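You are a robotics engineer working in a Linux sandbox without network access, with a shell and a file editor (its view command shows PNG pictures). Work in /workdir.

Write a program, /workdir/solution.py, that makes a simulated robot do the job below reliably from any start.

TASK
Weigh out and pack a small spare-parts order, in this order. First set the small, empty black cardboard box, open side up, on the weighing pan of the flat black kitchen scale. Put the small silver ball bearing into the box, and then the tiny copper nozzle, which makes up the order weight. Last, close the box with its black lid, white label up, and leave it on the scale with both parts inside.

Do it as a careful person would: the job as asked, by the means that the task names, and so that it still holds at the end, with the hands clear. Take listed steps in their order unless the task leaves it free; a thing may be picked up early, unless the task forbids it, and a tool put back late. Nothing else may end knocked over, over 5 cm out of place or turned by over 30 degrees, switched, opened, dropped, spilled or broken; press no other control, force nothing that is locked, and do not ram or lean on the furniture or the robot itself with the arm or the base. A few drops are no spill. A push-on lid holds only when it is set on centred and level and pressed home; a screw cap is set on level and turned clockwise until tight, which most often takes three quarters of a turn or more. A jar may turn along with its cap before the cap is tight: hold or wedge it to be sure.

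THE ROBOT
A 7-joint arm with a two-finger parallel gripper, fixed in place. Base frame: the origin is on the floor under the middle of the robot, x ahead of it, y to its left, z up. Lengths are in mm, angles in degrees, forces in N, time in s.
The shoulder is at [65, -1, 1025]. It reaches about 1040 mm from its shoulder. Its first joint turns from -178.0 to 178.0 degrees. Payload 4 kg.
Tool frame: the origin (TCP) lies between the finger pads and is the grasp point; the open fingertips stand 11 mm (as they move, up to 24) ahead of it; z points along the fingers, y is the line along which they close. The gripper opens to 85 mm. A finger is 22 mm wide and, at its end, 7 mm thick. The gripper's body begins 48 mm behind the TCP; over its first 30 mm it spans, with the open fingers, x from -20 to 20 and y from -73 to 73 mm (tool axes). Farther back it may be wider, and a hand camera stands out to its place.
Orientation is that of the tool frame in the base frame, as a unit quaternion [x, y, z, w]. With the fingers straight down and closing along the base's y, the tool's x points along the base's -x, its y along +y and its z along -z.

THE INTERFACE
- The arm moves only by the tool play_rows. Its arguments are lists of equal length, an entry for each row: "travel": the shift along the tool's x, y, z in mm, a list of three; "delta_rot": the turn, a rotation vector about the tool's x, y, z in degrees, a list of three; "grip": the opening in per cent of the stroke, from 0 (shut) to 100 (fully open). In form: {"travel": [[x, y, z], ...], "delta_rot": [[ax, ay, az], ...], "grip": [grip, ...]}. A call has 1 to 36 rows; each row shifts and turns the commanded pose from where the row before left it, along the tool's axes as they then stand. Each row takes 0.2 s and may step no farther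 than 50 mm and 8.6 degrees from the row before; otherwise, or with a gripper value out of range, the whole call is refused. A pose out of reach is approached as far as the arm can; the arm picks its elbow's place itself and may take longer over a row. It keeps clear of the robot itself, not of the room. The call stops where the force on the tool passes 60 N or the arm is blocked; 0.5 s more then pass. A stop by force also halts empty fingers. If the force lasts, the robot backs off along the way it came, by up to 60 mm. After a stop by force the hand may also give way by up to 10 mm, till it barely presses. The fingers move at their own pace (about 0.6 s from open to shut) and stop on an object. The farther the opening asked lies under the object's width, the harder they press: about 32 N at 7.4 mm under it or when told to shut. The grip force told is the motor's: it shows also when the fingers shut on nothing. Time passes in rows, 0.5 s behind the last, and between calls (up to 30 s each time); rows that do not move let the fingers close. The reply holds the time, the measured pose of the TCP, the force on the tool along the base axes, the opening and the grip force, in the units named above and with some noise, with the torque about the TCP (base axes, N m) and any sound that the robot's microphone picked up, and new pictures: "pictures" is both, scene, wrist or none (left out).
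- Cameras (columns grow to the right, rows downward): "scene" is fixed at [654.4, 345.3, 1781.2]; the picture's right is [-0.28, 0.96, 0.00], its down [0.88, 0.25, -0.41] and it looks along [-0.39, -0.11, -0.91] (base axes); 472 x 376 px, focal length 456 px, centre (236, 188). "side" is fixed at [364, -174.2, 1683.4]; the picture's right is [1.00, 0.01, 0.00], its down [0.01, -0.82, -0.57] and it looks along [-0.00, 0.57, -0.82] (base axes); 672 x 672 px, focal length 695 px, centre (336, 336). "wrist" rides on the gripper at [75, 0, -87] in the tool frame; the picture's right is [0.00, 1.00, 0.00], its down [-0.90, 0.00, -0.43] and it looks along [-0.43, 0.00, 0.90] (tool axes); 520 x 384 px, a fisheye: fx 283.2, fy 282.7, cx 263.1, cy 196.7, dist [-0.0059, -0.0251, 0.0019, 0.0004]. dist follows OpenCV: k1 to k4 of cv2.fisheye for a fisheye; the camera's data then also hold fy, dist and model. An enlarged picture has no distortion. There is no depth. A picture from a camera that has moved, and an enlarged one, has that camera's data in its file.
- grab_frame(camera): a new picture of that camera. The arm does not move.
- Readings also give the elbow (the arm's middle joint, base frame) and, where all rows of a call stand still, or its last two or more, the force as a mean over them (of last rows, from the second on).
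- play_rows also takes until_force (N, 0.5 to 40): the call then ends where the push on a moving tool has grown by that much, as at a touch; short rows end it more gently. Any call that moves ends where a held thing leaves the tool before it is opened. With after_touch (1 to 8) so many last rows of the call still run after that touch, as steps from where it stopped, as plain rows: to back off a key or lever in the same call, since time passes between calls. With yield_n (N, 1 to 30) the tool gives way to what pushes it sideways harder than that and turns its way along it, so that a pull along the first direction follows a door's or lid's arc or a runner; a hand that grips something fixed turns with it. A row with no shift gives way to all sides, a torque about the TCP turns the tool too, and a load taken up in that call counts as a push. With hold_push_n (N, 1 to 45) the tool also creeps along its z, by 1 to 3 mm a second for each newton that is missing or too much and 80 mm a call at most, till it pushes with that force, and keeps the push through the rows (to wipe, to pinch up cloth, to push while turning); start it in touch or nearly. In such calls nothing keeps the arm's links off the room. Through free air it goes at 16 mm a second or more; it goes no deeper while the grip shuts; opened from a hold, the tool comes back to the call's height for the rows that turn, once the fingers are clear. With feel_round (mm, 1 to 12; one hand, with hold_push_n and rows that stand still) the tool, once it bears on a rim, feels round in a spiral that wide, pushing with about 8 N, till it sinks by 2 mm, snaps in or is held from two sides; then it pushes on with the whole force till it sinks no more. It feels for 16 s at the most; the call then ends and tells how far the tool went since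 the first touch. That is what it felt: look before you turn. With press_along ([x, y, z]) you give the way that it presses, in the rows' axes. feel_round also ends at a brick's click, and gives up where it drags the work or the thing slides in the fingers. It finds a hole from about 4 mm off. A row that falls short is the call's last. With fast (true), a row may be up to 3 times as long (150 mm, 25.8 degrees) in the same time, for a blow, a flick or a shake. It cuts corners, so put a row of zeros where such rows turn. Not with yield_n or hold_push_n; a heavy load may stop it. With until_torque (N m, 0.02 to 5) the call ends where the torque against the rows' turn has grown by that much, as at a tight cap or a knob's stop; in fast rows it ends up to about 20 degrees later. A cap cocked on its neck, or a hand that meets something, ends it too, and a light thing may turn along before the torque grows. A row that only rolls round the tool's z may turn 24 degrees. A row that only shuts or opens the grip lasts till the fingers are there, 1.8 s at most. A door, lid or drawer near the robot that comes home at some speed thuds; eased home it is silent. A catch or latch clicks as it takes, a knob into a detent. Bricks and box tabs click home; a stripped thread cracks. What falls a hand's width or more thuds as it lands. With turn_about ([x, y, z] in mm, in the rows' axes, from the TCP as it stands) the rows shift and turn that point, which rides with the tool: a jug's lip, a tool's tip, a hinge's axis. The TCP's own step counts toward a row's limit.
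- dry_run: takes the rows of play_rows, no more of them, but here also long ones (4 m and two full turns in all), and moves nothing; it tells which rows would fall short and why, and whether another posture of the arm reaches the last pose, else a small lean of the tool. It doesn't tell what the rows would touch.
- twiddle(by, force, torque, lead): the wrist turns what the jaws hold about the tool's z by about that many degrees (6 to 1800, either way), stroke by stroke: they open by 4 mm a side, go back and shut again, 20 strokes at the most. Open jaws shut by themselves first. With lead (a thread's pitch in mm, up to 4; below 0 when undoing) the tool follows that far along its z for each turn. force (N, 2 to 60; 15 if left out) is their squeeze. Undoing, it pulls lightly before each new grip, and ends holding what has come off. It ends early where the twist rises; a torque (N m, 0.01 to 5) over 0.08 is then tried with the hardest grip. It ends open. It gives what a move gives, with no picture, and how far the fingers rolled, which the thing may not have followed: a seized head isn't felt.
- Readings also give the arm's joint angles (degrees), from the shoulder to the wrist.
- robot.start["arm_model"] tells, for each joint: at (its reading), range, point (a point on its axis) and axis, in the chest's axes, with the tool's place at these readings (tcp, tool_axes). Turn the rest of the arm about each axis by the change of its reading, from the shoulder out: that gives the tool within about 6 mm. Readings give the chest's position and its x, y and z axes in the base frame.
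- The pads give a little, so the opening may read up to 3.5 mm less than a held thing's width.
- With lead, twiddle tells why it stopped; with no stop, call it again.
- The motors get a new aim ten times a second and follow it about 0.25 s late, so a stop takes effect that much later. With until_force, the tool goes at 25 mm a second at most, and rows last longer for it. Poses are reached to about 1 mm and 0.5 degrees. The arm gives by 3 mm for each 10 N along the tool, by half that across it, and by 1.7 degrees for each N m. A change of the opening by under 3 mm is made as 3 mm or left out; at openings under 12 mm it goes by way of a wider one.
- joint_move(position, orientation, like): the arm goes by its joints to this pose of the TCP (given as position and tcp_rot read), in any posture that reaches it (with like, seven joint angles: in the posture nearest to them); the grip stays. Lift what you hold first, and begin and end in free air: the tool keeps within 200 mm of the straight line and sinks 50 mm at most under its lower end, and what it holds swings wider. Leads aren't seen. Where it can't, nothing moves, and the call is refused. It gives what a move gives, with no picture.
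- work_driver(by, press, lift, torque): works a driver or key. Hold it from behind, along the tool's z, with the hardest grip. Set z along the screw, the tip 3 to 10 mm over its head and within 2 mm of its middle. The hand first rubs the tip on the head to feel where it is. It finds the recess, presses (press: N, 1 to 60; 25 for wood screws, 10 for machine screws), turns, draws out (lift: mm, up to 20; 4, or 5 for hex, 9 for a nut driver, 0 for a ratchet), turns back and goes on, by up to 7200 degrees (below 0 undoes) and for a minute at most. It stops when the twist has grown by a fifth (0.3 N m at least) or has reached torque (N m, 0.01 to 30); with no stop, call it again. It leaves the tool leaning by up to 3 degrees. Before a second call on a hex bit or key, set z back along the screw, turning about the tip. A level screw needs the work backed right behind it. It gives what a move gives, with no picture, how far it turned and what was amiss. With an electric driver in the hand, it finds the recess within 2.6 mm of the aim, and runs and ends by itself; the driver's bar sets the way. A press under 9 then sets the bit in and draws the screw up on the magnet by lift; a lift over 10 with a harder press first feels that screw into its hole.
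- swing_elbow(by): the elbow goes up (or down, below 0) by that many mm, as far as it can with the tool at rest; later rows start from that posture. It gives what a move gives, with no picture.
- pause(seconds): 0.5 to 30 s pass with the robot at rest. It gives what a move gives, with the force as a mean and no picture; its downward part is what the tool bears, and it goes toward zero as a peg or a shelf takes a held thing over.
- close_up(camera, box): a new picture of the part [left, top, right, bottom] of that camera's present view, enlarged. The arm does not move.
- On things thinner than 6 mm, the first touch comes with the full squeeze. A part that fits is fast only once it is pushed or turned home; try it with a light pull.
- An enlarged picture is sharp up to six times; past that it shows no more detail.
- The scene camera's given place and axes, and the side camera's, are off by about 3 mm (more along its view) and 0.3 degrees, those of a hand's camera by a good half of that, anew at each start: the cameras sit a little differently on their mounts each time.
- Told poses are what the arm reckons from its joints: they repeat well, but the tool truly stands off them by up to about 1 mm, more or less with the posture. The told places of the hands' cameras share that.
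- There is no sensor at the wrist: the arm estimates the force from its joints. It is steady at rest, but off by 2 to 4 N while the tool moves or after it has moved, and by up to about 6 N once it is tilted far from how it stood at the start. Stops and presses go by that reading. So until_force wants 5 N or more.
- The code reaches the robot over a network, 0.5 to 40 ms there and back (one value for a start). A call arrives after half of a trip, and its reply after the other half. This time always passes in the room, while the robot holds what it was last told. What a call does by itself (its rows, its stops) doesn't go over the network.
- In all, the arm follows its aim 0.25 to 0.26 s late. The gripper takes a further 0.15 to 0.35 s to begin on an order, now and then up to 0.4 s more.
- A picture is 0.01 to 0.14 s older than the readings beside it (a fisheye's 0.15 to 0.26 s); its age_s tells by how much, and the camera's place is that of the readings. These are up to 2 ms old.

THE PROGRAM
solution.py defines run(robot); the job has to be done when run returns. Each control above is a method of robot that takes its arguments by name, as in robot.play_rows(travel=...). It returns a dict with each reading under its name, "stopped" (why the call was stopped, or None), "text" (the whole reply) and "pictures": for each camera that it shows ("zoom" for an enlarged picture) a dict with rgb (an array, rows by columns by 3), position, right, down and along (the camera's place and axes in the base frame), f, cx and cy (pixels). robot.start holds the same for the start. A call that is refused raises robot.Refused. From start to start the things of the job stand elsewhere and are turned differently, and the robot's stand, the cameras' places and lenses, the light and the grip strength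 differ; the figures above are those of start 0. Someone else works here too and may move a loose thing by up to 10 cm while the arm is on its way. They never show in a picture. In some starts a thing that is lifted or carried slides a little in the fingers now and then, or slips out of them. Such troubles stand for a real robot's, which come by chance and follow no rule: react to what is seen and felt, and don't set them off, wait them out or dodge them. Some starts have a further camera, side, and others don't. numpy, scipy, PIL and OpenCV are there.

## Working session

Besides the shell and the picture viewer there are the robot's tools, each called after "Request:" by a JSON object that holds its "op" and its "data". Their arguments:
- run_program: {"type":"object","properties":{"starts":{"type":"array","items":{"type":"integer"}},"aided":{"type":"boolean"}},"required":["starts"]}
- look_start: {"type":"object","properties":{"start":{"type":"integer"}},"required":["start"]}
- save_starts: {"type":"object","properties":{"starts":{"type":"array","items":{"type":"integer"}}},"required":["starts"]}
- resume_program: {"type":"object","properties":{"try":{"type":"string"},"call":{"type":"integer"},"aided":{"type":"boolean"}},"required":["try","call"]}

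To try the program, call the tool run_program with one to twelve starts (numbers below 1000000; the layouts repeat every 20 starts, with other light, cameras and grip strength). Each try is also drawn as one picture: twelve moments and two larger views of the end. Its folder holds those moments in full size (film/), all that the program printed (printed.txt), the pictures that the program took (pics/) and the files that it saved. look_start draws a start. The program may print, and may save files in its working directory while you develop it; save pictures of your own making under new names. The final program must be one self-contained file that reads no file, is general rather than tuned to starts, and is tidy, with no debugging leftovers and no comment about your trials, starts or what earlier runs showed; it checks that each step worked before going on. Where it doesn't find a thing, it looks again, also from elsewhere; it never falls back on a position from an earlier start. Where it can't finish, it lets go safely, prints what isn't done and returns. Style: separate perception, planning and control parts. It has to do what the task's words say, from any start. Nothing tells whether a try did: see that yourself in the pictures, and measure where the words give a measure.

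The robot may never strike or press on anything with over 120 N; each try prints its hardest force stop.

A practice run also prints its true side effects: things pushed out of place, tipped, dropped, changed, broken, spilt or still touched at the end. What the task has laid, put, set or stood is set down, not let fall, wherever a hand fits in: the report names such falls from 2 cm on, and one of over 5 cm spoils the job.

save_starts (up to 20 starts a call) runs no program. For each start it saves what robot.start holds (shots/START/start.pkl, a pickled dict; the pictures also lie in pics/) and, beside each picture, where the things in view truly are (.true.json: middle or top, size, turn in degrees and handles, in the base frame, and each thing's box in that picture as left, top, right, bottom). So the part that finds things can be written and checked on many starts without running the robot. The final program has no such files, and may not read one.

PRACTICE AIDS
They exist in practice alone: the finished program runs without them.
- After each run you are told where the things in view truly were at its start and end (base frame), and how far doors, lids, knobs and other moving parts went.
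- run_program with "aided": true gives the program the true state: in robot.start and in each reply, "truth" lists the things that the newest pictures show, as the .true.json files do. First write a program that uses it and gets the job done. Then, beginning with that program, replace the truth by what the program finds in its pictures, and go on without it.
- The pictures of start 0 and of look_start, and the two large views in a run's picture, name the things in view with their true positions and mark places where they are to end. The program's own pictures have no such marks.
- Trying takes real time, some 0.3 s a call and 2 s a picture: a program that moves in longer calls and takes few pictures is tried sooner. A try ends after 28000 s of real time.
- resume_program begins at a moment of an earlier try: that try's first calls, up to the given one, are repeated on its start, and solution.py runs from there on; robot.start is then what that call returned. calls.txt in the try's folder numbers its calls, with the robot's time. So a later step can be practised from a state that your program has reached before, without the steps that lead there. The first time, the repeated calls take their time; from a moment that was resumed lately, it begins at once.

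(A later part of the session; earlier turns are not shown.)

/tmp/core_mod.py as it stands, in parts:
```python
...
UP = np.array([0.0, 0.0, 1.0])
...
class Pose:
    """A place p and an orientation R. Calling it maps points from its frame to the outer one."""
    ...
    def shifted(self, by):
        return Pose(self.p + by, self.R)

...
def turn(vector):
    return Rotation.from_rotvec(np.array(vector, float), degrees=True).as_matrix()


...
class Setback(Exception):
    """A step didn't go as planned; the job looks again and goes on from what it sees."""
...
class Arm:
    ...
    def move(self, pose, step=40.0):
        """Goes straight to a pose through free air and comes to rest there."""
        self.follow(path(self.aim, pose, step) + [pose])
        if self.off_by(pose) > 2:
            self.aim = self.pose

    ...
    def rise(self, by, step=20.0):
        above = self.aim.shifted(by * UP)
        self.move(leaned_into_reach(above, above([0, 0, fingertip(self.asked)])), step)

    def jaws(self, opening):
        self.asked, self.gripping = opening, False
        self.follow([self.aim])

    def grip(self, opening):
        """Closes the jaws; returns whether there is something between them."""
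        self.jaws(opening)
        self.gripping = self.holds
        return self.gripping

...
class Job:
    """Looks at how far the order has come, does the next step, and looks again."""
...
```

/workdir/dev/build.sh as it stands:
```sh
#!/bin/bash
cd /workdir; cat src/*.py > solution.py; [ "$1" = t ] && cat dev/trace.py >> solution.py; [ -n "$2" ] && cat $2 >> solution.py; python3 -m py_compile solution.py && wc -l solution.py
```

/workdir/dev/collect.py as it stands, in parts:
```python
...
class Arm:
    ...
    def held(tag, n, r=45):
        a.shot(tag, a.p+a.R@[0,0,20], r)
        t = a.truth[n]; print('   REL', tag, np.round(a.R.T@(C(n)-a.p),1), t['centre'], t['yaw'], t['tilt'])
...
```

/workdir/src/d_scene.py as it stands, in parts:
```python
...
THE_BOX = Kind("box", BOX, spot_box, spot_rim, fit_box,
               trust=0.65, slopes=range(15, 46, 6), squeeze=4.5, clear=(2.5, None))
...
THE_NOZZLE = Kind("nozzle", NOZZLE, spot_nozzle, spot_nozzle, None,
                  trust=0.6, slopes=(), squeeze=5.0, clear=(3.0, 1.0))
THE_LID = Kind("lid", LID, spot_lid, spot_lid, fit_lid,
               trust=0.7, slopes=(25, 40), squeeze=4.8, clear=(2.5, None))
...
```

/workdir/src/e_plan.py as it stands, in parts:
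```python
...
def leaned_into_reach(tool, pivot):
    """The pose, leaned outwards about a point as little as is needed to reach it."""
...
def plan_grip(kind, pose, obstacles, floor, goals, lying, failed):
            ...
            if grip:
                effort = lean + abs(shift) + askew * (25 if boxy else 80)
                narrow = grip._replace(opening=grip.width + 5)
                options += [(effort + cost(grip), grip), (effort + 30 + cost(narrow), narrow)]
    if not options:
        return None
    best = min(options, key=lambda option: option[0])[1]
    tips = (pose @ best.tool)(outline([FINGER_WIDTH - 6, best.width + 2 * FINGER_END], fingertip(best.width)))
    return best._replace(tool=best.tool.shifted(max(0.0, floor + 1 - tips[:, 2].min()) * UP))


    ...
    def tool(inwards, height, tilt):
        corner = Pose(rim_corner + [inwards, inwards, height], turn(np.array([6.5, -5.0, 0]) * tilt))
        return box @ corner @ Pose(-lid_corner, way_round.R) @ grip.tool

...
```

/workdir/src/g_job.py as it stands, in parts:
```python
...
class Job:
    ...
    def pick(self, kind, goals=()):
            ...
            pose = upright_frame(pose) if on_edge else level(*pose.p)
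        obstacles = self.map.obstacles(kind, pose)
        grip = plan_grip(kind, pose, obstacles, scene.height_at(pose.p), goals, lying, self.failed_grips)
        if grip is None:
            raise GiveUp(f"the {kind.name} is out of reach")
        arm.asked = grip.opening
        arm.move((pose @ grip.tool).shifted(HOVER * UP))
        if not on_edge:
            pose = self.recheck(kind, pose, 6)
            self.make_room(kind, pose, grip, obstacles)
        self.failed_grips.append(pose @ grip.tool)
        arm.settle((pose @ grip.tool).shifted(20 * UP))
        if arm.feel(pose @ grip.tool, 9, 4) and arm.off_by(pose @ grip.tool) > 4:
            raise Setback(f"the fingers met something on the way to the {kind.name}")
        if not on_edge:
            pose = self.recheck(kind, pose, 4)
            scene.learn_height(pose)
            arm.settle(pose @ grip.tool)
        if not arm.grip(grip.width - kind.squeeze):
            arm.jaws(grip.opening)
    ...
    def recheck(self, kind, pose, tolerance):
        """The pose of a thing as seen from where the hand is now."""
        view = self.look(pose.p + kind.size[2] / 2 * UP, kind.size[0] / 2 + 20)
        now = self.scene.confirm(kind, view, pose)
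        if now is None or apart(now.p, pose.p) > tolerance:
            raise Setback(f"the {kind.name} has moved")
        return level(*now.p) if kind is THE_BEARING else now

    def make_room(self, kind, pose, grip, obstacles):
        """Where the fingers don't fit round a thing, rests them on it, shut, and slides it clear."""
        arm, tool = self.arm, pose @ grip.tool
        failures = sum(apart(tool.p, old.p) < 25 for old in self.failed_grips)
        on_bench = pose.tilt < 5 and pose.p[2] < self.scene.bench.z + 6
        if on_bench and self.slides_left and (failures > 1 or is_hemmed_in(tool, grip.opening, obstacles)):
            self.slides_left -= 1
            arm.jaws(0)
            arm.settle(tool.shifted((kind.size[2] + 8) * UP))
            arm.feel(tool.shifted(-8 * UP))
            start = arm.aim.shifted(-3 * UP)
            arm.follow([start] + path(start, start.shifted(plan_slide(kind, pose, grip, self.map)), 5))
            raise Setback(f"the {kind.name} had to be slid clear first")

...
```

Request:
{"op": "resume_program", "data": {"try": "018_start18", "call": 23, "aided": true}}

```text
start 18: the program ran to its end; ended at 194 s after 140 calls; force stops 0; side effects: none; picture: runs/019_start18/film.png
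truly, at the start (base frame, mm): nozzle box middle [569.0, 561.0, 887.0], turned -65.0 degrees; kitchen scale pan top [409.0, 508.0, 898.0], turned -45.0 degrees; ball bearing middle [644.0, 395.0, 883.0], turned 56.0 degrees; copper nozzle middle [595.0, 207.0, 886.0], turned 66.0 degrees; nozzle box lid middle [588.0, 120.0, 886.0], turned -46.0 degrees; kitchen scale tare button middle [374.0, 395.0, 899.0], slid to -0.0 (shut 0.0, open 2.0); kitchen scale middle [396.0, 495.0, 889.0], turned -45.0 degrees; spares case latch middle [768.0, 301.0, 965.0], slid to 0.0 (shut 0.0, open 26.0)
truly, at the end (base frame, mm): nozzle box middle [406.0, 509.0, 905.0], turned 45.0 degrees; kitchen scale pan top [409.0, 508.0, 898.0], turned -45.0 degrees; ball bearing middle [409.0, 504.0, 903.0], turned 146.0 degrees; copper nozzle middle [414.0, 519.0, 906.0], turned 106.0 degrees; nozzle box lid middle [407.0, 509.0, 908.0], turned 45.0 degrees; kitchen scale middle [396.0, 495.0, 889.0], turned -45.0 degrees; kitchen scale tare button middle [374.0, 395.0, 899.0], slid to -0.0 (shut 0.0, open 2.0); frame corner screw middle [317.0, 701.0, 902.0], turned to 0.0 degrees (shut 0.0, open 1440.0); frame corner middle [354.0, 708.0, 889.0], turned -45.0 degrees; steel parts dish middle [686.0, 495.0, 901.0], turned -45.0 degrees; orange test cube middle [665.0, 643.0, 890.0], turned 5.0 degrees; white test cube middle [706.0, 621.0, 890.0], turned -20.0 degrees; blue test cube middle [724.0, 580.0, 890.0], turned -45.0 degrees; glass wash jar middle [226.0, 820.0, 925.0], turned -45.0 degrees; filament dryer dial middle [477.0, 873.0, 923.0], turned to 0.0 degrees (shut 0.0, open 180.0); spares case latch middle [768.0, 301.0, 965.0], slid to 0.0 (shut 0.0, open 26.0)
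truly, parts that move: kitchen scale tare button slides from 0 (shut) to 2 (open) mm: -0 at the start, -0 to -0 on the way, -0 at the end; spares case latch slides from 0 (shut) to 26 (open) mm: 0 at the start, 0 to 0 on the way, 0 at the end; spares case lid turns from 0 (shut) to 96 (open) degrees: -0 at the start, -0 to -0 on the way, -0 at the end; frame corner screw turns from 0 (shut) to 1440 (open) degrees: 0 at the start, 0 to 0 on the way, 0 at the end; filament dryer dial turns from 0 (shut) to 180 (open) degrees: 0 at the start, 0 to 0 on the way, 0 at the end; printer door turns from 0 (shut) to 100 (open) degrees: 57.1 at the start, 57.1 to 57.1 on the way, 57.1 at the end
Trying again: the box had to be slid clear first.
Done: the box stands closed on the scale with the bearing and the nozzle in it.
```

```bash
cd /workdir; awk '/next_step/{n++} n>=2 && n<=3' runs/019_start18/log.txt | grep -v "fit_box\|glimpse\|^find" | cut -c1-200 | head -26
```

```text
next_step() -> set_box 2.1s
   #18 play_ n2 [596.5 556.4 1026.0 y46.0 t25.5] w85.2/0.1 F[0.5, 0.8, 0.2] j3=-19.9 j4=35.8 t52.9  
locate( box) -> ([616.8 578.5 879.7 y117.3 t0.0],V9) 0.8s TRUE [616.0, 579.0, 887.0] y-62.0 t0 foot880.0
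plan_grip(box [616.8 578.5 879.7 y117.3 t0.0] arr(1294, 3) 876.74 ([409.6 507.4 906.7 y45.0 t0.0],[409.6 507.4 906.7 y-135.0 t0.0]) False ()) -> grip[0.0 13.1 25.0 y-90.0 t21.0]w53.5 0.0s TRUE [616.0,
   #21 play_ n5 [604.6 572.6 947.0 y27.4 t20.9] w66.5/0.0 F[-0.3, -0.1, 0.2] j3=-12.2 j4=24.2 t55.3  
confirm( box V11 [616.8 578.5 879.7 y117.3 t0.0]) -> [617.1 577.7 879.9 y117.3 t0.0] 0.1s TRUE [616.0, 579.0, 887.0] y-62.0 t0 foot880.0
   #23 play_ n1 [604.7 572.4 946.8 y27.5 t20.9] w0.0/19.8 F[-0.3, -0.2, 0.3] j3=-12.3 j4=24.2 t57.0  
   #24 play_ n2 [605.5 571.6 928.0 y27.5 t20.9] w0.0/20.1 F[-0.5, -0.7, 0.8] j3=-12.1 j4=27.9 t57.9  
   #25 play_ n21 [606.1 571.7 908.2 y27.4 t20.9] w0.0/17.4 F[0.9, 0.5, 2.7] j3=-13.7 j4=30.6 t62.1 stopped in row 19: the force on the tool changed b 
plan_slide(box [617.1 577.7 879.9 y117.3 t0.0] grip[0.0 13.1 25.0 y-90.0 t21.0]w53.5 ) -> [-34.6 -20.    0. ] 0.2s TRUE [615.0, 578.0, 887.0] y-63.0 t0 foot880.0
   #26 play_ n10 [572.4 551.7 908.2 y27.5 t21.1] w0.0/17.0 F[2.6, 2.0, 4.3] j3=-13.1 j4=48.0 t64.8  
pick( box ([409.6 507.4 906.7 y45.0 t0.0],[409.6 507.4 906.7 y-135.0 t0.0])) RAISED Setback the box had to be slid clear first TRUE [582.0, 559.0, 887.0] y-63.0 t0 foot880.0
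   #27 play_ n4 [571.2 551.9 946.8 y27.5 t20.9] w0.0/19.7 F[0.9, -1.4, -0.4] j3=-13.5 j4=43.4 t66.3  
let_go() -> None 0.0s
   #28 play_ n5 [595.5 556.7 1025.7 y46.1 t25.4] w85.2/0.2 F[-0.3, 0.6, 0.6] j3=-21.0 j4=36.2 t67.8  
   #30 play_ n3 [561.0 533.9 1026.0 y46.6 t25.4] w85.2/0.1 F[1.3, 0.6, 0.9] j3=-21.4 j4=51.5 t69.0  
locate( box) -> ([581.0 557.8 879.4 y117.2 t0.0],V13) 0.9s TRUE [581.0, 558.0, 887.0] y-63.0 t0 foot880.0
next_step() -> set_box 0.9s
   #33 play_ n2 [561.0 535.8 1025.6 y47.0 t25.3] w85.2/0.0 F[1.0, 0.5, 0.7] j3=-21.6 j4=51.0 t70.7  
locate( box) -> ([581.0 557.8 880.1 y117.2 t0.0],V15) 0.6s TRUE [581.0, 558.0, 887.0] y-63.0 t0 foot880.0
plan_grip(box [581.0 557.8 880.1 y117.2 t0.0] arr(1731, 3) 876.74 ([409.6 507.4 906.7 y45.0 t0.0],[409.6 507.4 906.7 y-135.0 t0.0]) False ()) -> grip[0.0 5.4 24.9 y-90.0 t15.0]w53.5 0.0s TRUE [581.0, 
   #36 play_ n6 [576.7 555.4 946.5 y27.1 t14.9] w66.0/0.1 F[0.0, 0.5, 0.8] j3=-13.5 j4=23.6 t73.2  
confirm( box V17 [581.0 557.8 880.1 y117.2 t0.0]) -> [580.7 557.9 879.0 y117.2 t0.0] 0.1s TRUE [581.0, 558.0, 887.0] y-63.0 t0 foot880.0
   #38 play_ n3 [575.8 555.0 924.4 y27.1 t15.0] w66.0/0.0 F[0.2, -0.3, 0.8] j3=-13.4 j4=28.8 t74.5  
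   #39 play_ n5 [576.3 555.6 902.8 y27.1 t14.9] w66.0/0.1 F[0.8, -0.8, 2.1] j3=-13.2 j4=31.6 t76.0  
confirm( box V18 [580.7 557.9 879.0 y117.2 t0.0]) -> [580.2 557.7 877.9 y117.4 t0.0] 0.2s TRUE [581.0, 558.0, 887.0] y-63.0 t0 foot880.0
```

```bash
cd /workdir; cat > /tmp/extra.py <<'EOF'

_mr, _seen = Job.make_room, set()
def _mr2(self, kind, pose, grip, obstacles):
    if kind.name not in _seen:
        _seen.add(kind.name); self.slides_left = 3
        keep = self.failed_grips; self.failed_grips = [pose @ grip.tool] * 2
        try: return _mr(self, kind, pose, grip, obstacles)
        finally: self.failed_grips = keep
    return _mr(self, kind, pose, grip, obstacles)
Job.make_room = _mr2
EOF
dev/build.sh t /tmp/extra.py
```

```text
1438 solution.py
```

Request:
{"op": "run_program", "data": {"starts": [130,18,6,12], "aided": true}}

```text
start 130: the program ran to its end; ended at 252 s after 204 calls; force stops 0; side effects: none; picture: runs/020_start130/film.png
truly, at the start (base frame, mm): nozzle box middle [424.0, 234.0, 887.0], turned 158.0 degrees; kitchen scale pan top [409.0, 508.0, 898.0], turned -45.0 degrees; ball bearing middle [574.0, 137.0, 883.0], turned 143.0 degrees; copper nozzle middle [578.0, 279.0, 886.0], turned -49.0 degrees; nozzle box lid middle [346.0, 332.0, 886.0], turned 144.0 degrees; kitchen scale tare button middle [374.0, 395.0, 899.0], slid to -0.0 (shut 0.0, open 2.0); kitchen scale middle [396.0, 495.0, 889.0], turned -45.0 degrees
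truly, at the end (base frame, mm): nozzle box middle [408.0, 510.0, 905.0], turned -135.0 degrees; kitchen scale pan top [409.0, 508.0, 898.0], turned -45.0 degrees; ball bearing middle [410.0, 504.0, 903.0], turned -96.0 degrees; copper nozzle middle [407.0, 523.0, 903.0], turned -138.0 degrees; nozzle box lid middle [408.0, 510.0, 908.0], turned -135.0 degrees; kitchen scale middle [396.0, 495.0, 889.0], turned -45.0 degrees; kitchen scale tare button middle [374.0, 395.0, 899.0], slid to -0.0 (shut 0.0, open 2.0); frame corner screw middle [317.0, 702.0, 902.0], turned to 0.0 degrees (shut 0.0, open 1440.0); frame corner middle [354.0, 708.0, 889.0], turned -45.0 degrees; steel parts dish middle [686.0, 495.0, 901.0], turned -45.0 degrees; orange test cube middle [664.0, 644.0, 890.0], turned 5.0 degrees; white test cube middle [705.0, 621.0, 890.0], turned -20.0 degrees; blue test cube middle [724.0, 580.0, 890.0], turned -45.0 degrees; glass wash jar middle [226.0, 820.0, 925.0], turned -45.0 degrees; filament dryer dial middle [476.0, 873.0, 923.0], turned to 0.0 degrees (shut 0.0, open 180.0); spares case latch middle [768.0, 301.0, 965.0], slid to 0.0 (shut 0.0, open 26.0)
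truly, parts that move: kitchen scale tare button slides from 0 (shut) to 2 (open) mm: -0 at the start, -0 to -0 on the way, -0 at the end; spares case latch slides from 0 (shut) to 26 (open) mm: 0 at the start, 0 to 0 on the way, 0 at the end; spares case lid turns from 0 (shut) to 96 (open) degrees: -0 at the start, -0 to -0 on the way, -0 at the end; frame corner screw turns from 0 (shut) to 1440 (open) degrees: 0 at the start, 0 to 0 on the way, 0 at the end; filament dryer dial turns from 0 (shut) to 180 (open) degrees: 0 at the start, 0 to 0 on the way, 0 at the end
Trying again: the box had to be slid clear first.
Trying again: the bearing had to be slid clear first.
Trying again: the nozzle had to be slid clear first.
Trying again: the fingers missed the nozzle.
Trying again: the lid had to be slid clear first.
Done: the box stands closed on the scale with the bearing and the nozzle in it.

start 18: the program ran to its end; ended at 242 s after 197 calls; force stops 0; side effects: none; picture: runs/020_start18/film.png
truly, at the start (base frame, mm): nozzle box middle [569.0, 561.0, 887.0], turned -65.0 degrees; kitchen scale pan top [409.0, 508.0, 898.0], turned -45.0 degrees; ball bearing middle [644.0, 395.0, 883.0], turned 56.0 degrees; copper nozzle middle [595.0, 207.0, 886.0], turned 66.0 degrees; nozzle box lid middle [588.0, 120.0, 886.0], turned -46.0 degrees; kitchen scale tare button middle [374.0, 395.0, 899.0], slid to -0.0 (shut 0.0, open 2.0); kitchen scale middle [396.0, 495.0, 889.0], turned -45.0 degrees; spares case latch middle [768.0, 301.0, 965.0], slid to 0.0 (shut 0.0, open 26.0)
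truly, at the end (base frame, mm): nozzle box middle [409.0, 511.0, 905.0], turned 45.0 degrees; kitchen scale pan top [409.0, 508.0, 898.0], turned -45.0 degrees; ball bearing middle [410.0, 506.0, 903.0], turned 162.0 degrees; copper nozzle middle [413.0, 523.0, 903.0], turned 124.0 degrees; nozzle box lid middle [409.0, 511.0, 908.0], turned 45.0 degrees; kitchen scale middle [396.0, 495.0, 889.0], turned -45.0 degrees; kitchen scale tare button middle [374.0, 395.0, 899.0], slid to -0.0 (shut 0.0, open 2.0); frame corner screw middle [317.0, 701.0, 902.0], turned to 0.0 degrees (shut 0.0, open 1440.0); frame corner middle [354.0, 708.0, 889.0], turned -45.0 degrees; steel parts dish middle [686.0, 495.0, 901.0], turned -45.0 degrees; orange test cube middle [665.0, 643.0, 890.0], turned 5.0 degrees; white test cube middle [706.0, 621.0, 890.0], turned -20.0 degrees; blue test cube middle [724.0, 580.0, 890.0], turned -45.0 degrees; glass wash jar middle [226.0, 820.0, 925.0], turned -45.0 degrees; filament dryer dial middle [477.0, 873.0, 923.0], turned to 0.0 degrees (shut 0.0, open 180.0); spares case latch middle [768.0, 301.0, 965.0], slid to 0.0 (shut 0.0, open 26.0)
truly, parts that move: kitchen scale tare button slides from 0 (shut) to 2 (open) mm: -0 at the start, -0 to -0 on the way, -0 at the end; spares case latch slides from 0 (shut) to 26 (open) mm: 0 at the start, 0 to 0 on the way, 0 at the end; spares case lid turns from 0 (shut) to 96 (open) degrees: -0 at the start, -0 to -0 on the way, -0 at the end; frame corner screw turns from 0 (shut) to 1440 (open) degrees: 0 at the start, 0 to 0 on the way, 0 at the end; filament dryer dial turns from 0 (shut) to 180 (open) degrees: 0 at the start, 0 to 0 on the way, 0 at the end; printer door turns from 0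 (shut) to 100 (open) degrees: 57.1 at the start, 57.1 to 57.1 on the way, 57.1 at the end
Trying again: the box had to be slid clear first.
Trying again: the bearing had to be slid clear first.
Trying again: the bearing has moved.
Trying again: the nozzle had to be slid clear first.
Trying again: the lid had to be slid clear first.
Done: the box stands closed on the scale with the bearing and the nozzle in it.

start 6: the program ran to its end; ended at 269 s after 228 calls; force stops 0; side effects: none; picture: runs/020_start6/film.png
truly, at the start (base frame, mm): nozzle box middle [554.0, 210.0, 887.0], turned 22.0 degrees; kitchen scale pan top [409.0, 508.0, 898.0], turned -45.0 degrees; ball bearing middle [761.0, 121.0, 883.0], turned 15.0 degrees; copper nozzle middle [636.0, 207.0, 886.0], turned 133.0 degrees; nozzle box lid middle [433.0, 359.0, 886.0], turned 41.0 degrees
truly, at the end (base frame, mm): nozzle box middle [410.0, 520.0, 905.0], turned 46.0 degrees; kitchen scale pan top [409.0, 508.0, 898.0], turned -45.0 degrees; ball bearing middle [412.0, 514.0, 903.0], turned 134.0 degrees; copper nozzle middle [416.0, 532.0, 903.0], turned -46.0 degrees; nozzle box lid middle [411.0, 520.0, 908.0], turned 46.0 degrees; kitchen scale middle [396.0, 495.0, 889.0], turned -45.0 degrees; kitchen scale tare button middle [374.0, 395.0, 899.0], slid to -0.0 (shut 0.0, open 2.0); frame corner screw middle [317.0, 702.0, 902.0], turned to 0.0 degrees (shut 0.0, open 1440.0); frame corner middle [354.0, 708.0, 889.0], turned -45.0 degrees; steel parts dish middle [686.0, 495.0, 901.0], turned -45.0 degrees; orange test cube middle [664.0, 644.0, 890.0], turned 5.0 degrees; white test cube middle [705.0, 621.0, 890.0], turned -20.0 degrees; blue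 test cube middle [724.0, 580.0, 890.0], turned -45.0 degrees; glass wash jar middle [226.0, 820.0, 925.0], turned -45.0 degrees; filament dryer dial middle [476.0, 873.0, 923.0], turned to 0.0 degrees (shut 0.0, open 180.0); filament dryer cord middle [649.0, 778.0, 891.0]
truly, parts that move: kitchen scale tare button slides from 0 (shut) to 2 (open) mm: -0 at the start, -0 to -0 on the way, -0 at the end; spares case latch slides from 0 (shut) to 26 (open) mm: 0 at the start, 0 to 0 on the way, 0 at the end; spares case lid turns from 0 (shut) to 96 (open) degrees: -0 at the start, -0 to -0 on the way, -0 at the end; frame corner screw turns from 0 (shut) to 1440 (open) degrees: 0 at the start, 0 to 0 on the way, 0 at the end; filament dryer dial turns from 0 (shut) to 180 (open) degrees: 0 at the start, 0 to 0 on the way, 0 at the end; printer door turns from 0 (shut) to 100 (open) degrees: 57.1 at the start, 57.1 to 57.1 on the way, 57.1 at the end; printer menu dial turns from 0 (shut) to 240 (open) degrees: 0 at the start, 0 to 0 on the way, 0 at the end
Trying again: the box had to be slid clear first.
Trying again: the bearing had to be slid clear first.
Trying again: the nozzle had to be slid clear first.
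Trying again: the thing slipped out of the fingers.
Trying again: the lid had to be slid clear first.
Done: the box stands closed on the scale with the bearing and the nozzle in it.

start 12: the program ran to its end; ended at 280 s after 222 calls; force stops 0; side effects: none; picture: runs/020_start12/film.png
truly, at the start (base frame, mm): nozzle box middle [365.0, 367.0, 887.0], turned -94.0 degrees; kitchen scale pan top [444.0, 543.0, 898.0], turned -45.0 degrees; ball bearing middle [751.0, 255.0, 883.0], turned 48.0 degrees; copper nozzle middle [542.0, 156.0, 886.0], turned 94.0 degrees; nozzle box lid middle [532.0, 224.0, 886.0], turned 47.0 degrees; kitchen scale tare button middle [409.0, 431.0, 899.0], slid to -0.0 (shut 0.0, open 2.0); kitchen scale middle [431.0, 531.0, 889.0], turned -45.0 degrees; spares case latch middle [803.0, 337.0, 965.0], slid to 0.0 (shut 0.0, open 26.0)
truly, at the end (base frame, mm): nozzle box middle [445.0, 547.0, 905.0], turned -135.0 degrees; kitchen scale pan top [444.0, 543.0, 898.0], turned -45.0 degrees; ball bearing middle [447.0, 540.0, 903.0], turned 160.0 degrees; copper nozzle middle [449.0, 560.0, 903.0], turned -124.0 degrees; nozzle box lid middle [446.0, 548.0, 908.0], turned 45.0 degrees; kitchen scale middle [431.0, 531.0, 889.0], turned -45.0 degrees; kitchen scale tare button middle [409.0, 431.0, 899.0], slid to -0.0 (shut 0.0, open 2.0); frame corner screw middle [352.0, 737.0, 902.0], turned to 0.0 degrees (shut 0.0, open 1440.0); frame corner middle [389.0, 744.0, 889.0], turned -45.0 degrees; steel parts dish middle [721.0, 531.0, 901.0], turned -45.0 degrees; orange test cube middle [700.0, 679.0, 890.0], turned 5.0 degrees; white test cube middle [741.0, 656.0, 890.0], turned -20.0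 degrees; blue test cube middle [759.0, 615.0, 890.0], turned -45.0 degrees; glass wash jar middle [261.0, 856.0, 925.0], turned -45.0 degrees; filament dryer dial middle [512.0, 908.0, 923.0], turned to 0.0 degrees (shut 0.0, open 180.0); spares case latch middle [803.0, 337.0, 965.0], slid to 0.0 (shut 0.0, open 26.0)
truly, parts that move: kitchen scale tare button slides from 0 (shut) to 2 (open) mm: -0 at the start, -0 to -0 on the way, -0 at the end; spares case latch slides from 0 (shut) to 26 (open) mm: 0 at the start, 0 to 0 on the way, 0 at the end; spares case lid turns from 0 (shut) to 96 (open) degrees: -0 at the start, -0 to -0 on the way, -0 at the end; frame corner screw turns from 0 (shut) to 1440 (open) degrees: 0 at the start, 0 to 0 on the way, 0 at the end; filament dryer dial turns from 0 (shut) to 180 (open) degrees: 0 at the start, 0 to 0 on the way, 0 at the end
Trying again: the box had to be slid clear first.
Trying again: the bearing had to be slid clear first.
Trying again: the bearing has moved.
Trying again: the nozzle had to be slid clear first.
Trying again: stopped in row 1: the held thing left the tool; the commanded pose is now the measured one.
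Trying again: the lid had to be slid clear first.
Done: the box stands closed on the scale with the bearing and the nozzle in it.
```

```bash
cd /workdir; for r in runs/020_start{130,18,6,12}; do echo $r; grep "^plan_slide\|RAISED" $r/log.txt | sed -E 's/grip\[[^]]*\]w[0-9.]+//; s/\(\[[^)]*\)\)//; s/RAISED Setback//' | cut -c1-170; done; for r in runs/020_start{130,12}; do n=$(grep -n "RAISED.*\(missed\|left the tool\)" $r/log.txt | head -1 | cut -d: -f1); sed -n "$((n-12)),$((n))p" $r/log.txt | cut -c1-190; done
```

```text
runs/020_start130
plan_slide(box [425.0 233.2 879.9 y157.8 t0.0]  ) -> [-10.4  38.6   0. ] 0.2s TRUE [424.0, 234.0, 887.0] y158.0 t0 foot880.0
pick( box   the box had to be slid clear first TRUE [416.0, 266.0, 887.0] y159.0 t0 foot880.0
plan_slide(bearing [574.7 137.6 880.4 y0.0 t0.0]  ) -> [-40.   0.   0.] 0.2s TRUE [574.0, 137.0, 883.0] y143.0 t0 foot880.0
pick( bearing)  the bearing had to be slid clear first TRUE [555.0, 138.0, 884.0] y143.0 t1 foot880.0
plan_slide(nozzle [579.0 278.8 880.2 y48.8 t0.0]  ) -> [-34.6 -20.    0. ] 0.2s TRUE [579.0, 279.0, 886.0] y-49.0 t6 foot880.0
pick( nozzle)  the nozzle had to be slid clear first TRUE [571.0, 273.0, 883.0] y-52.0 t86 foot880.0
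pick( nozzle)  the fingers missed the nozzle TRUE [571.0, 275.0, 883.0] y-54.0 t86 foot880.0
plan_slide(lid [345.6 331.9 879.5 y143.7 t0.1]  ) -> [ 34.6 -20.    0. ] 0.2s TRUE [346.0, 332.0, 886.0] y144.0 t0 foot880.0
pick( lid   the lid had to be slid clear first TRUE [369.0, 320.0, 886.0] y144.0 t0 foot880.0
runs/020_start18
plan_slide(box [568.8 560.5 878.8 y115.0 t0.0]  ) -> [ -0. -40.   0.] 0.3s TRUE [569.0, 561.0, 887.0] y-65.0 t0 foot880.0
pick( box   the box had to be slid clear first TRUE [570.0, 532.0, 887.0] y-66.0 t0 foot880.0
plan_slide(bearing [644.6 394.8 879.8 y0.0 t0.0]  ) -> [-34.6 -20.    0. ] 0.4s TRUE [644.0, 395.0, 883.0] y56.0 t0 foot880.0
pick( bearing)  the bearing had to be slid clear first TRUE [638.0, 394.0, 883.0] y56.0 t0 foot880.0
pick( bearing)  the bearing has moved TRUE [689.0, 369.0, 883.0] y56.0 t0 foot880.0
plan_slide(nozzle [595.2 207.1 879.0 y-167.8 t0.0]  ) -> [-38.6 -10.4   0. ] 0.2s TRUE [595.0, 207.0, 886.0] y65.0 t1 foot880.0
pick( nozzle)  the nozzle had to be slid clear first TRUE [585.0, 208.0, 883.0] y101.0 t86 foot880.0
plan_slide(lid [587.5 119.1 879.2 y-46.1 t0.2]  ) -> [-38.6  10.4   0. ] 0.1s TRUE [588.0, 119.0, 886.0] y-46.0 t0 foot880.0
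pick( lid   the lid had to be slid clear first TRUE [567.0, 125.0, 886.0] y-46.0 t0 foot880.0
runs/020_start6
plan_slide(box [554.1 209.3 879.6 y22.0 t0.0]  ) -> [-34.6 -20.    0. ] 0.2s TRUE [554.0, 210.0, 887.0] y22.0 t0 foot880.0
pick( box   the box had to be slid clear first TRUE [526.0, 194.0, 887.0] y22.0 t0 foot880.0
plan_slide(bearing [761.0 119.9 879.6 y0.0 t0.0]  ) -> [-38.6 -10.4   0. ] 0.2s TRUE [761.0, 121.0, 883.0] y15.0 t0 foot880.0
pick( bearing)  the bearing had to be slid clear first TRUE [757.0, 119.0, 883.0] y14.0 t0 foot880.0
plan_slide(nozzle [635.8 207.0 879.7 y-161.7 t0.0]  ) -> [-38.6 -10.4   0. ] 0.2s TRUE [636.0, 207.0, 886.0] y133.0 t0 foot880.0
pick( nozzle)  the nozzle had to be slid clear first TRUE [627.0, 208.0, 883.0] y109.0 t86 foot878.0
bring_to_box( plan)  the thing slipped out of the fingers TRUE [408.0, 508.0, 905.0] y45.0 t0 foot898.0
plan_slide(lid [433.2 359.3 879.8 y40.7 t0.1]  ) -> [-20.  -34.6   0. ] 0.2s TRUE [433.0, 359.0, 886.0] y41.0 t0 foot880.0
pick( lid   the lid had to be slid clear first TRUE [422.0, 337.0, 886.0] y41.0 t0 foot880.0
runs/020_start12
plan_slide(box [365.2 367.2 879.7 y86.5 t0.0]  ) -> [ 34.6 -20.    0. ] 0.2s TRUE [365.0, 367.0, 887.0] y-94.0 t0 foot880.0
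pick( box   the box had to be slid clear first TRUE [395.0, 353.0, 887.0] y-95.0 t0 foot880.0
plan_slide(bearing [750.6 255.5 880.6 y0.0 t0.0]  ) -> [-38.6 -10.4   0. ] 0.4s TRUE [751.0, 255.0, 883.0] y48.0 t0 foot880.0
pick( bearing)  the bearing had to be slid clear first TRUE [748.0, 254.0, 883.0] y49.0 t0 foot880.0
pick( bearing)  the bearing has moved TRUE [745.0, 315.0, 883.0] y54.0 t0 foot880.0
plan_slide(nozzle [542.1 156.7 880.4 y-159.4 t0.0]  ) -> [ 38.6 -10.4   0. ] 0.2s TRUE [542.0, 156.0, 886.0] y94.0 t1 foot880.0
pick( nozzle)  the nozzle had to be slid clear first TRUE [551.0, 155.0, 883.0] y77.0 t86 foot880.0
pick( nozzle)  stopped in row 1: the held thing left the tool; the commanded pose is now the measured one TRUE [552.0, 160.0, 884.0] y80.0 t91 foot879.0
plan_slide(lid [531.6 224.5 877.7 y47.6 t0.4]  ) -> [ 28.3 -28.3   0. ] 0.1s TRUE [532.0, 224.0, 886.0] y47.0 t0 foot880.0
pick( lid   the lid had to be slid clear first TRUE [552.0, 207.0, 886.0] y47.0 t0 foot880.0
locate( nozzle) -> ([572.4 274.0 880.2 y-141.9 t0.0],V45) 0.0s TRUE [571.0, 273.0, 883.0] y-52.0 t86 foot880.0
is_lying(V47 (880.23,0.45,0.19) [572.4 274.0 880.2 y-141.9 t0.0]) -> True 0.0s
plan_grip(nozzle [572.4 274.0 880.2 y-141.9 t0.0] arr(134, 3) 880.23 () True ()) -> grip[5.0 -0.0 26.1 y180.0 t0.0]w8.0 0.1s TRUE [571.0, 273.0, 883.0] y-52.0 t86 foot880.0
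   #117 play_ n6 [568.3 270.7 947.9 y38.1 t0.5] w20.0/0.0 F[0.0, -0.1, -0.7] j3=-13.7 j4=64.3 t146.3  
confirm( nozzle V48 [572.4 274.0 880.2 y-141.9 t0.0]) -> [573.8 274.1 880.2 y-141.9 t0.0] 0.0s TRUE [571.0, 273.0, 883.0] y-52.0 t86 foot880.0
   #119 play_ n3 [569.2 270.4 925.9 y38.1 t0.5] w20.0/0.0 F[0.5, 0.7, 0.4] j3=-13.5 j4=66.5 t147.5  
   #120 play_ n2 [570.1 271.3 926.5 y38.1 t0.2] w20.0/0.1 F[-0.5, 0.4, -0.9] j3=-13.6 j4=66.9 t148.4  
   #121 play_ n5 [570.0 271.3 906.4 y38.1 t0.1] w20.0/0.1 F[0.3, -0.5, 0.0] j3=-13.4 j4=68.8 t149.9  
confirm( nozzle V49 [573.8 274.1 880.2 y-141.9 t0.0]) -> [573.8 274.9 880.2 y-141.9 t0.0] 0.0s TRUE [571.0, 273.0, 883.0] y-52.0 t86 foot880.0
   #123 play_ n2 [570.1 272.1 906.6 y38.1 t0.1] w20.0/0.0 F[0.7, -0.6, -0.1] j3=-13.4 j4=68.6 t150.8  
   #124 play_ n1 [570.5 272.7 911.3 y38.2 t0.5] w0.0/22.7 F[-0.7, 0.3, 5.9] j3=-13.4 j4=68.5 t152.6  
   #125 play_ n1 [570.4 272.8 911.5 y38.2 t0.3] w20.0/0.1 F[-0.2, 0.3, -1.1] j3=-13.4 j4=68.5 t154.2  
pick( nozzle) RAISED Setback the fingers missed the nozzle TRUE [571.0, 275.0, 883.0] y-54.0 t86 foot880.0
find( nozzle V54 [550.1 156.2 880.4] 12) -> 1.00[549.8 156.0 880.4 y168.0 t0.0] 0.0s TRUE [551.0, 155.0, 883.0] y77.0 t86 foot880.0
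locate( nozzle) -> ([549.8 156.0 880.4 y168.0 t0.0],V53) 0.0s TRUE [551.0, 155.0, 883.0] y77.0 t86 foot880.0
is_lying(V55 (880.35,0.41,0.17) [549.8 156.0 880.4 y168.0 t0.0]) -> True 0.0s
plan_grip(nozzle [549.8 156.0 880.4 y168.0 t0.0] arr(245, 3) 880.35 () True ([746.3 254.2 907.0 y15.0 t9.0])) -> grip[5.0 -0.0 26.1 y180.0 t0.0]w8.0 0.1s TRUE [551.0, 155.0, 883.0] y77.0 t86
   #135 play_ n8 [545.1 157.0 947.7 y-12.0 t0.2] w20.5/0.0 F[-0.4, -0.6, -0.6] j3=5.9 j4=82.0 t173.3  
confirm( nozzle V56 [549.8 156.0 880.4 y168.0 t0.0]) -> [551.0 155.5 880.4 y168.0 t0.0] 0.0s TRUE [551.0, 155.0, 883.0] y77.0 t86 foot880.0
   #137 play_ n3 [545.7 157.0 925.2 y-11.9 t0.2] w20.5/0.2 F[0.0, 0.3, 1.1] j3=5.8 j4=84.0 t174.5  
   #138 play_ n2 [546.6 156.3 926.6 y-11.9 t0.2] w20.5/0.0 F[-0.7, 0.2, 0.4] j3=5.8 j4=83.8 t175.4  
   #139 play_ n5 [546.2 156.5 906.2 y-11.9 t0.2] w20.5/0.0 F[-0.5, 0.4, 0.2] j3=5.7 j4=85.5 t177.0  
confirm( nozzle V57 [551.0 155.5 880.4 y168.0 t0.0]) -> [552.2 155.3 880.4 y168.0 t0.0] 0.0s TRUE [551.0, 155.0, 883.0] y77.0 t86 foot880.0
   #141 play_ n2 [547.5 155.8 906.5 y-11.9 t0.2] w20.5/0.1 F[-0.7, 0.6, -0.1] j3=5.7 j4=85.4 t178.0  
   #142 play_ n1 [548.4 155.1 911.3 y-12.0 t0.1] w2.1/0.0 F[-1.2, -0.6, 1.8] j3=5.8 j4=84.8 t179.7 stopped in row 1: the held thing left the tool; th 
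pick( nozzle) RAISED Setback stopped in row 1: the held thing left the tool; the commanded pose is now the measured one TRUE [552.0, 160.0, 884.0] y80.0 t91 foot879.0
```

```bash
cd /workdir; python3 - <<'EOF'
def sub(f,a,b):
    s=open(f).read(); assert s.count(a)==1,(f,a,s.count(a)); open(f,'w').write(s.replace(a,b))
sub('src/d_scene.py','squeeze=5.0, clear=(3.0, 1.0))','squeeze=5.0, clear=(3.0, -0.5))')
sub('src/e_plan.py','''    return best._replace(tool=best.tool.shifted(max(0.0, floor + 1 - tips[:, 2].min()) * UP))''',
'''    lowest = floor + min(kind.clear[lying], 1.0)
    return best._replace(tool=best.tool.shifted(max(0.0, lowest - tips[:, 2].min()) * UP))''')
sub('src/g_job.py','''            pose = self.recheck(kind, pose, 6)
            self.make_room(kind, pose, grip, obstacles)
''','''            pose = self.recheck(kind, pose, 6)
        if kind is THE_BOX or kind is THE_LID:
            self.make_room(kind, pose, grip, obstacles)
''')
sub('src/g_job.py','''fit round a thing, rests them on it, shut, and slides it clear."""''','''fit round the box or lid, rests them on it, shut, and slides it clear."""''')
EOF
cat > /tmp/extra.py <<'EOF'

_carry, _state = Job.carry, {"n": 0}
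Job.MOST_STEPS = 30
def _carry2(self, goal):
    if _state["n"] < 7 and self.held.kind is THE_NOZZLE:
        _state["n"] += 1
        self.arm.rise(22)
        if _state["n"] == 1: self.arm.move(Pose(self.arm.aim.p, self.arm.aim.R @ turn([0, 20, 0])))
        else: self.arm.move(leaned_into_reach(Pose(self.arm.aim.p, turn([0, 0, 25]) @ self.arm.aim.R), self.arm.aim.p))
        self.arm.jaws(15)
        raise Setback("injected")
    return _carry(self, goal)
Job.carry = _carry2
EOF
dev/build.sh t /tmp/extra.py
```

```text
1443 solution.py
```

Request:
{"op": "run_program", "data": {"starts": [130,123,12,7], "aided": true}}

```text
start 130: the program ran to its end; ended at 293 s after 276 calls; force stops 0; side effects: none; picture: runs/021_start130/film.png
truly, at the start (base frame, mm): nozzle box middle [424.0, 234.0, 887.0], turned 158.0 degrees; kitchen scale pan top [409.0, 508.0, 898.0], turned -45.0 degrees; ball bearing middle [574.0, 137.0, 883.0], turned 143.0 degrees; copper nozzle middle [578.0, 279.0, 886.0], turned -49.0 degrees; nozzle box lid middle [346.0, 332.0, 886.0], turned 144.0 degrees; kitchen scale tare button middle [374.0, 395.0, 899.0], slid to -0.0 (shut 0.0, open 2.0); kitchen scale middle [396.0, 495.0, 889.0], turned -45.0 degrees
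truly, at the end (base frame, mm): nozzle box middle [410.0, 511.0, 905.0], turned -135.0 degrees; kitchen scale pan top [409.0, 508.0, 898.0], turned -45.0 degrees; ball bearing middle [411.0, 506.0, 903.0], turned -97.0 degrees; copper nozzle middle [416.0, 523.0, 903.0], turned 135.0 degrees; nozzle box lid middle [410.0, 510.0, 908.0], turned -135.0 degrees; kitchen scale middle [396.0, 495.0, 889.0], turned -45.0 degrees; kitchen scale tare button middle [374.0, 395.0, 899.0], slid to -0.0 (shut 0.0, open 2.0); frame corner screw middle [317.0, 702.0, 902.0], turned to 0.0 degrees (shut 0.0, open 1440.0); frame corner middle [354.0, 708.0, 889.0], turned -45.0 degrees; steel parts dish middle [686.0, 495.0, 901.0], turned -45.0 degrees; orange test cube middle [664.0, 644.0, 890.0], turned 5.0 degrees; white test cube middle [705.0, 621.0, 890.0], turned -20.0 degrees; blue test cube middle [724.0, 580.0, 890.0], turned -45.0 degrees; glass wash jar middle [226.0, 820.0, 925.0], turned -45.0 degrees; filament dryer dial middle [476.0, 873.0, 923.0], turned to 0.0 degrees (shut 0.0, open 180.0); spares case latch middle [768.0, 301.0, 965.0], slid to 0.0 (shut 0.0, open 26.0)
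truly, parts that move: kitchen scale tare button slides from 0 (shut) to 2 (open) mm: -0 at the start, -0 to -0 on the way, -0 at the end; spares case latch slides from 0 (shut) to 26 (open) mm: 0 at the start, 0 to 0 on the way, 0 at the end; spares case lid turns from 0 (shut) to 96 (open) degrees: -0 at the start, -0 to -0 on the way, -0 at the end; frame corner screw turns from 0 (shut) to 1440 (open) degrees: 0 at the start, 0 to 0 on the way, 0 at the end; filament dryer dial turns from 0 (shut) to 180 (open) degrees: 0 at the start, 0 to 0 on the way, 0 at the end
Trying again: injected.
Trying again: injected.
Trying again: injected.
Trying again: injected.
Trying again: injected.
Trying again: injected.
Trying again: injected.
Done: the box stands closed on the scale with the bearing and the nozzle in it.

start 123: the program ran to its end; ended at 403 s after 395 calls; force stops 0; side effects: none; picture: runs/021_start123/film.png
truly, at the start (base frame, mm): nozzle box middle [486.0, 372.0, 887.0], turned 155.0 degrees; kitchen scale pan top [444.0, 543.0, 898.0], turned -45.0 degrees; ball bearing middle [515.0, 310.0, 883.0], turned -47.0 degrees; copper nozzle middle [558.0, 501.0, 886.0], turned -29.0 degrees; nozzle box lid middle [616.0, 256.0, 886.0], turned 81.0 degrees; kitchen scale tare button middle [409.0, 431.0, 899.0], slid to -0.0 (shut 0.0, open 2.0); kitchen scale middle [431.0, 531.0, 889.0], turned -45.0 degrees
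truly, at the end (base frame, mm): nozzle box middle [430.0, 548.0, 905.0], turned -131.0 degrees; kitchen scale pan top [430.0, 545.0, 898.0], turned -42.0 degrees; ball bearing middle [432.0, 542.0, 903.0], turned 59.0 degrees; copper nozzle middle [426.0, 562.0, 903.0], turned -137.0 degrees; nozzle box lid middle [430.0, 548.0, 908.0], turned 49.0 degrees; kitchen scale middle [418.0, 531.0, 889.0], turned -42.0 degrees; kitchen scale tare button middle [401.0, 431.0, 899.0], slid to -0.0 (shut 0.0, open 2.0); frame corner screw middle [352.0, 737.0, 902.0], turned to 0.0 degrees (shut 0.0, open 1440.0); frame corner middle [389.0, 744.0, 889.0], turned -45.0 degrees; steel parts dish middle [721.0, 531.0, 901.0], turned -45.0 degrees; orange test cube middle [700.0, 679.0, 890.0], turned 5.0 degrees; glass wash jar middle [261.0, 856.0, 925.0], turned -45.0 degrees; white test cube middle [741.0, 656.0, 890.0], turned -20.0 degrees; blue test cube middle [759.0, 615.0, 890.0], turned -45.0 degrees; filament dryer dial middle [512.0, 908.0, 923.0], turned to 0.0 degrees (shut 0.0, open 180.0)
truly, parts that move: kitchen scale tare button slides from 0 (shut) to 2 (open) mm: -0 at the start, -0 to -0 on the way, -0 at the end; spares case latch slides from 0 (shut) to 26 (open) mm: 0 at the start, 0 to 0 on the way, 0 at the end; spares case lid turns from 0 (shut) to 96 (open) degrees: -0 at the start, -0 to -0 on the way, -0 at the end; frame corner screw turns from 0 (shut) to 1440 (open) degrees: 0 at the start, 0 to 0 on the way, 0 at the end; filament dryer dial turns from 0 (shut) to 180 (open) degrees: 0 at the start, 0 to 0 on the way, 0 at the end
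Trying again: injected.
Trying again: injected.
Trying again: injected.
Trying again: injected.
Trying again: injected.
Trying again: the fingers met something on the way to the nozzle.
Trying again: the fingers met something on the way to the nozzle.
Trying again: the fingers met something on the way to the nozzle.
Trying again: injected.
Trying again: the fingers met something on the way to the nozzle.
Trying again: injected.
Trying again: the fingers met something on the way to the nozzle.
Trying again: the fingers met something on the way to the nozzle.
Trying again: stopped in row 1: the held thing left the tool; the commanded pose is now the measured one.
Done: the box stands closed on the scale with the bearing and the nozzle in it.

start 12: the program ran to its end; ended at 377 s after 341 calls; force stops 0; side effects: none; picture: runs/021_start12/film.png
truly, at the start (base frame, mm): nozzle box middle [365.0, 367.0, 887.0], turned -94.0 degrees; kitchen scale pan top [444.0, 543.0, 898.0], turned -45.0 degrees; ball bearing middle [751.0, 255.0, 883.0], turned 48.0 degrees; copper nozzle middle [542.0, 156.0, 886.0], turned 94.0 degrees; nozzle box lid middle [532.0, 224.0, 886.0], turned 47.0 degrees; kitchen scale tare button middle [409.0, 431.0, 899.0], slid to -0.0 (shut 0.0, open 2.0); kitchen scale middle [431.0, 531.0, 889.0], turned -45.0 degrees; spares case latch middle [803.0, 337.0, 965.0], slid to 0.0 (shut 0.0, open 26.0)
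truly, at the end (base frame, mm): nozzle box middle [442.0, 545.0, 905.0], turned -135.0 degrees; kitchen scale pan top [444.0, 543.0, 898.0], turned -45.0 degrees; ball bearing middle [444.0, 539.0, 903.0], turned 162.0 degrees; copper nozzle middle [451.0, 556.0, 906.0], turned -135.0 degrees; nozzle box lid middle [443.0, 545.0, 908.0], turned 45.0 degrees; kitchen scale middle [431.0, 531.0, 889.0], turned -45.0 degrees; kitchen scale tare button middle [409.0, 431.0, 899.0], slid to -0.0 (shut 0.0, open 2.0); frame corner screw middle [352.0, 737.0, 902.0], turned to 0.0 degrees (shut 0.0, open 1440.0); frame corner middle [389.0, 744.0, 889.0], turned -45.0 degrees; steel parts dish middle [721.0, 531.0, 901.0], turned -45.0 degrees; orange test cube middle [700.0, 679.0, 890.0], turned 5.0 degrees; white test cube middle [741.0, 656.0, 890.0], turned -20.0 degrees; blue test cube middle [759.0, 615.0, 890.0], turned -45.0 degrees; glass wash jar middle [261.0, 856.0, 925.0], turned -45.0 degrees; spares case latch middle [803.0, 337.0, 965.0], slid to 0.0 (shut 0.0, open 26.0); filament dryer dial middle [512.0, 908.0, 923.0], turned to 0.0 degrees (shut 0.0, open 180.0)
truly, parts that move: kitchen scale tare button slides from 0 (shut) to 2 (open) mm: -0 at the start, -0 to -0 on the way, -0 at the end; spares case latch slides from 0 (shut) to 26 (open) mm: 0 at the start, 0 to 0 on the way, 0 at the end; spares case lid turns from 0 (shut) to 96 (open) degrees: -0 at the start, -0 to -0 on the way, -0 at the end; frame corner screw turns from 0 (shut) to 1440 (open) degrees: 0 at the start, 0 to 0 on the way, 0 at the end; filament dryer dial turns from 0 (shut) to 180 (open) degrees: 0 at the start, 0 to 0 on the way, 0 at the end
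Trying again: the thing slipped out of the fingers.
Trying again: injected.
Trying again: injected.
Trying again: injected.
Trying again: injected.
Trying again: injected.
Trying again: injected.
Trying again: injected.
Trying again: the thing slipped out of the fingers.
Trying again: the thing slipped out of the fingers.
Done: the box stands closed on the scale with the bearing and the nozzle in it.

start 7: the program ran to its end; ended at 308 s after 276 calls; force stops 0; side effects: none; picture: runs/021_start7/film.png
truly, at the start (base frame, mm): nozzle box middle [610.0, 458.0, 887.0], turned 167.0 degrees; kitchen scale pan top [444.0, 543.0, 898.0], turned -45.0 degrees; ball bearing middle [684.0, 169.0, 883.0], turned -69.0 degrees; copper nozzle middle [624.0, 335.0, 886.0], turned 78.0 degrees; nozzle box lid middle [402.0, 313.0, 886.0], turned 7.0 degrees
truly, at the end (base frame, mm): nozzle box middle [443.0, 548.0, 905.0], turned -136.0 degrees; kitchen scale pan top [444.0, 543.0, 898.0], turned -45.0 degrees; ball bearing middle [444.0, 543.0, 903.0], turned 52.0 degrees; copper nozzle middle [451.0, 558.0, 903.0], turned 138.0 degrees; nozzle box lid middle [444.0, 548.0, 908.0], turned 44.0 degrees; kitchen scale middle [431.0, 531.0, 889.0], turned -45.0 degrees; kitchen scale tare button middle [409.0, 431.0, 899.0], slid to -0.0 (shut 0.0, open 2.0); frame corner screw middle [352.0, 737.0, 902.0], turned to 0.0 degrees (shut 0.0, open 1440.0); frame corner middle [389.0, 744.0, 889.0], turned -45.0 degrees; steel parts dish middle [721.0, 531.0, 901.0], turned -45.0 degrees; orange test cube middle [700.0, 679.0, 890.0], turned 5.0 degrees; white test cube middle [741.0, 656.0, 890.0], turned -20.0 degrees; blue test cube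 middle [759.0, 615.0, 890.0], turned -45.0 degrees; glass wash jar middle [261.0, 856.0, 925.0], turned -45.0 degrees; filament dryer dial middle [512.0, 908.0, 923.0], turned to 0.0 degrees (shut 0.0, open 180.0); spares case latch middle [803.0, 337.0, 965.0], slid to 0.0 (shut 0.0, open 26.0)
truly, parts that move: spares case latch slides from 0 (shut) to 26 (open) mm: 0 at the start, 0 to 0 on the way, 0 at the end; spares case lid turns from 0 (shut) to 96 (open) degrees: -0 at the start, -0 to -0 on the way, -0 at the end; kitchen scale tare button slides from 0 (shut) to 2 (open) mm: -0 at the start, -0 to -0 on the way, -0 at the end; frame corner screw turns from 0 (shut) to 1440 (open) degrees: 0 at the start, 0 to 0 on the way, 0 at the end; printer door turns from 0 (shut) to 100 (open) degrees: 57.1 at the start, 57.1 to 57.1 on the way, 57.1 at the end; filament dryer dial turns from 0 (shut) to 180 (open) degrees: 0 at the start, 0 to 0 on the way, 0 at the end
Trying again: injected.
Trying again: injected.
Trying again: injected.
Trying again: injected.
Trying again: injected.
Trying again: injected.
Trying again: injected.
Done: the box stands closed on the scale with the bearing and the nozzle in it.
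```

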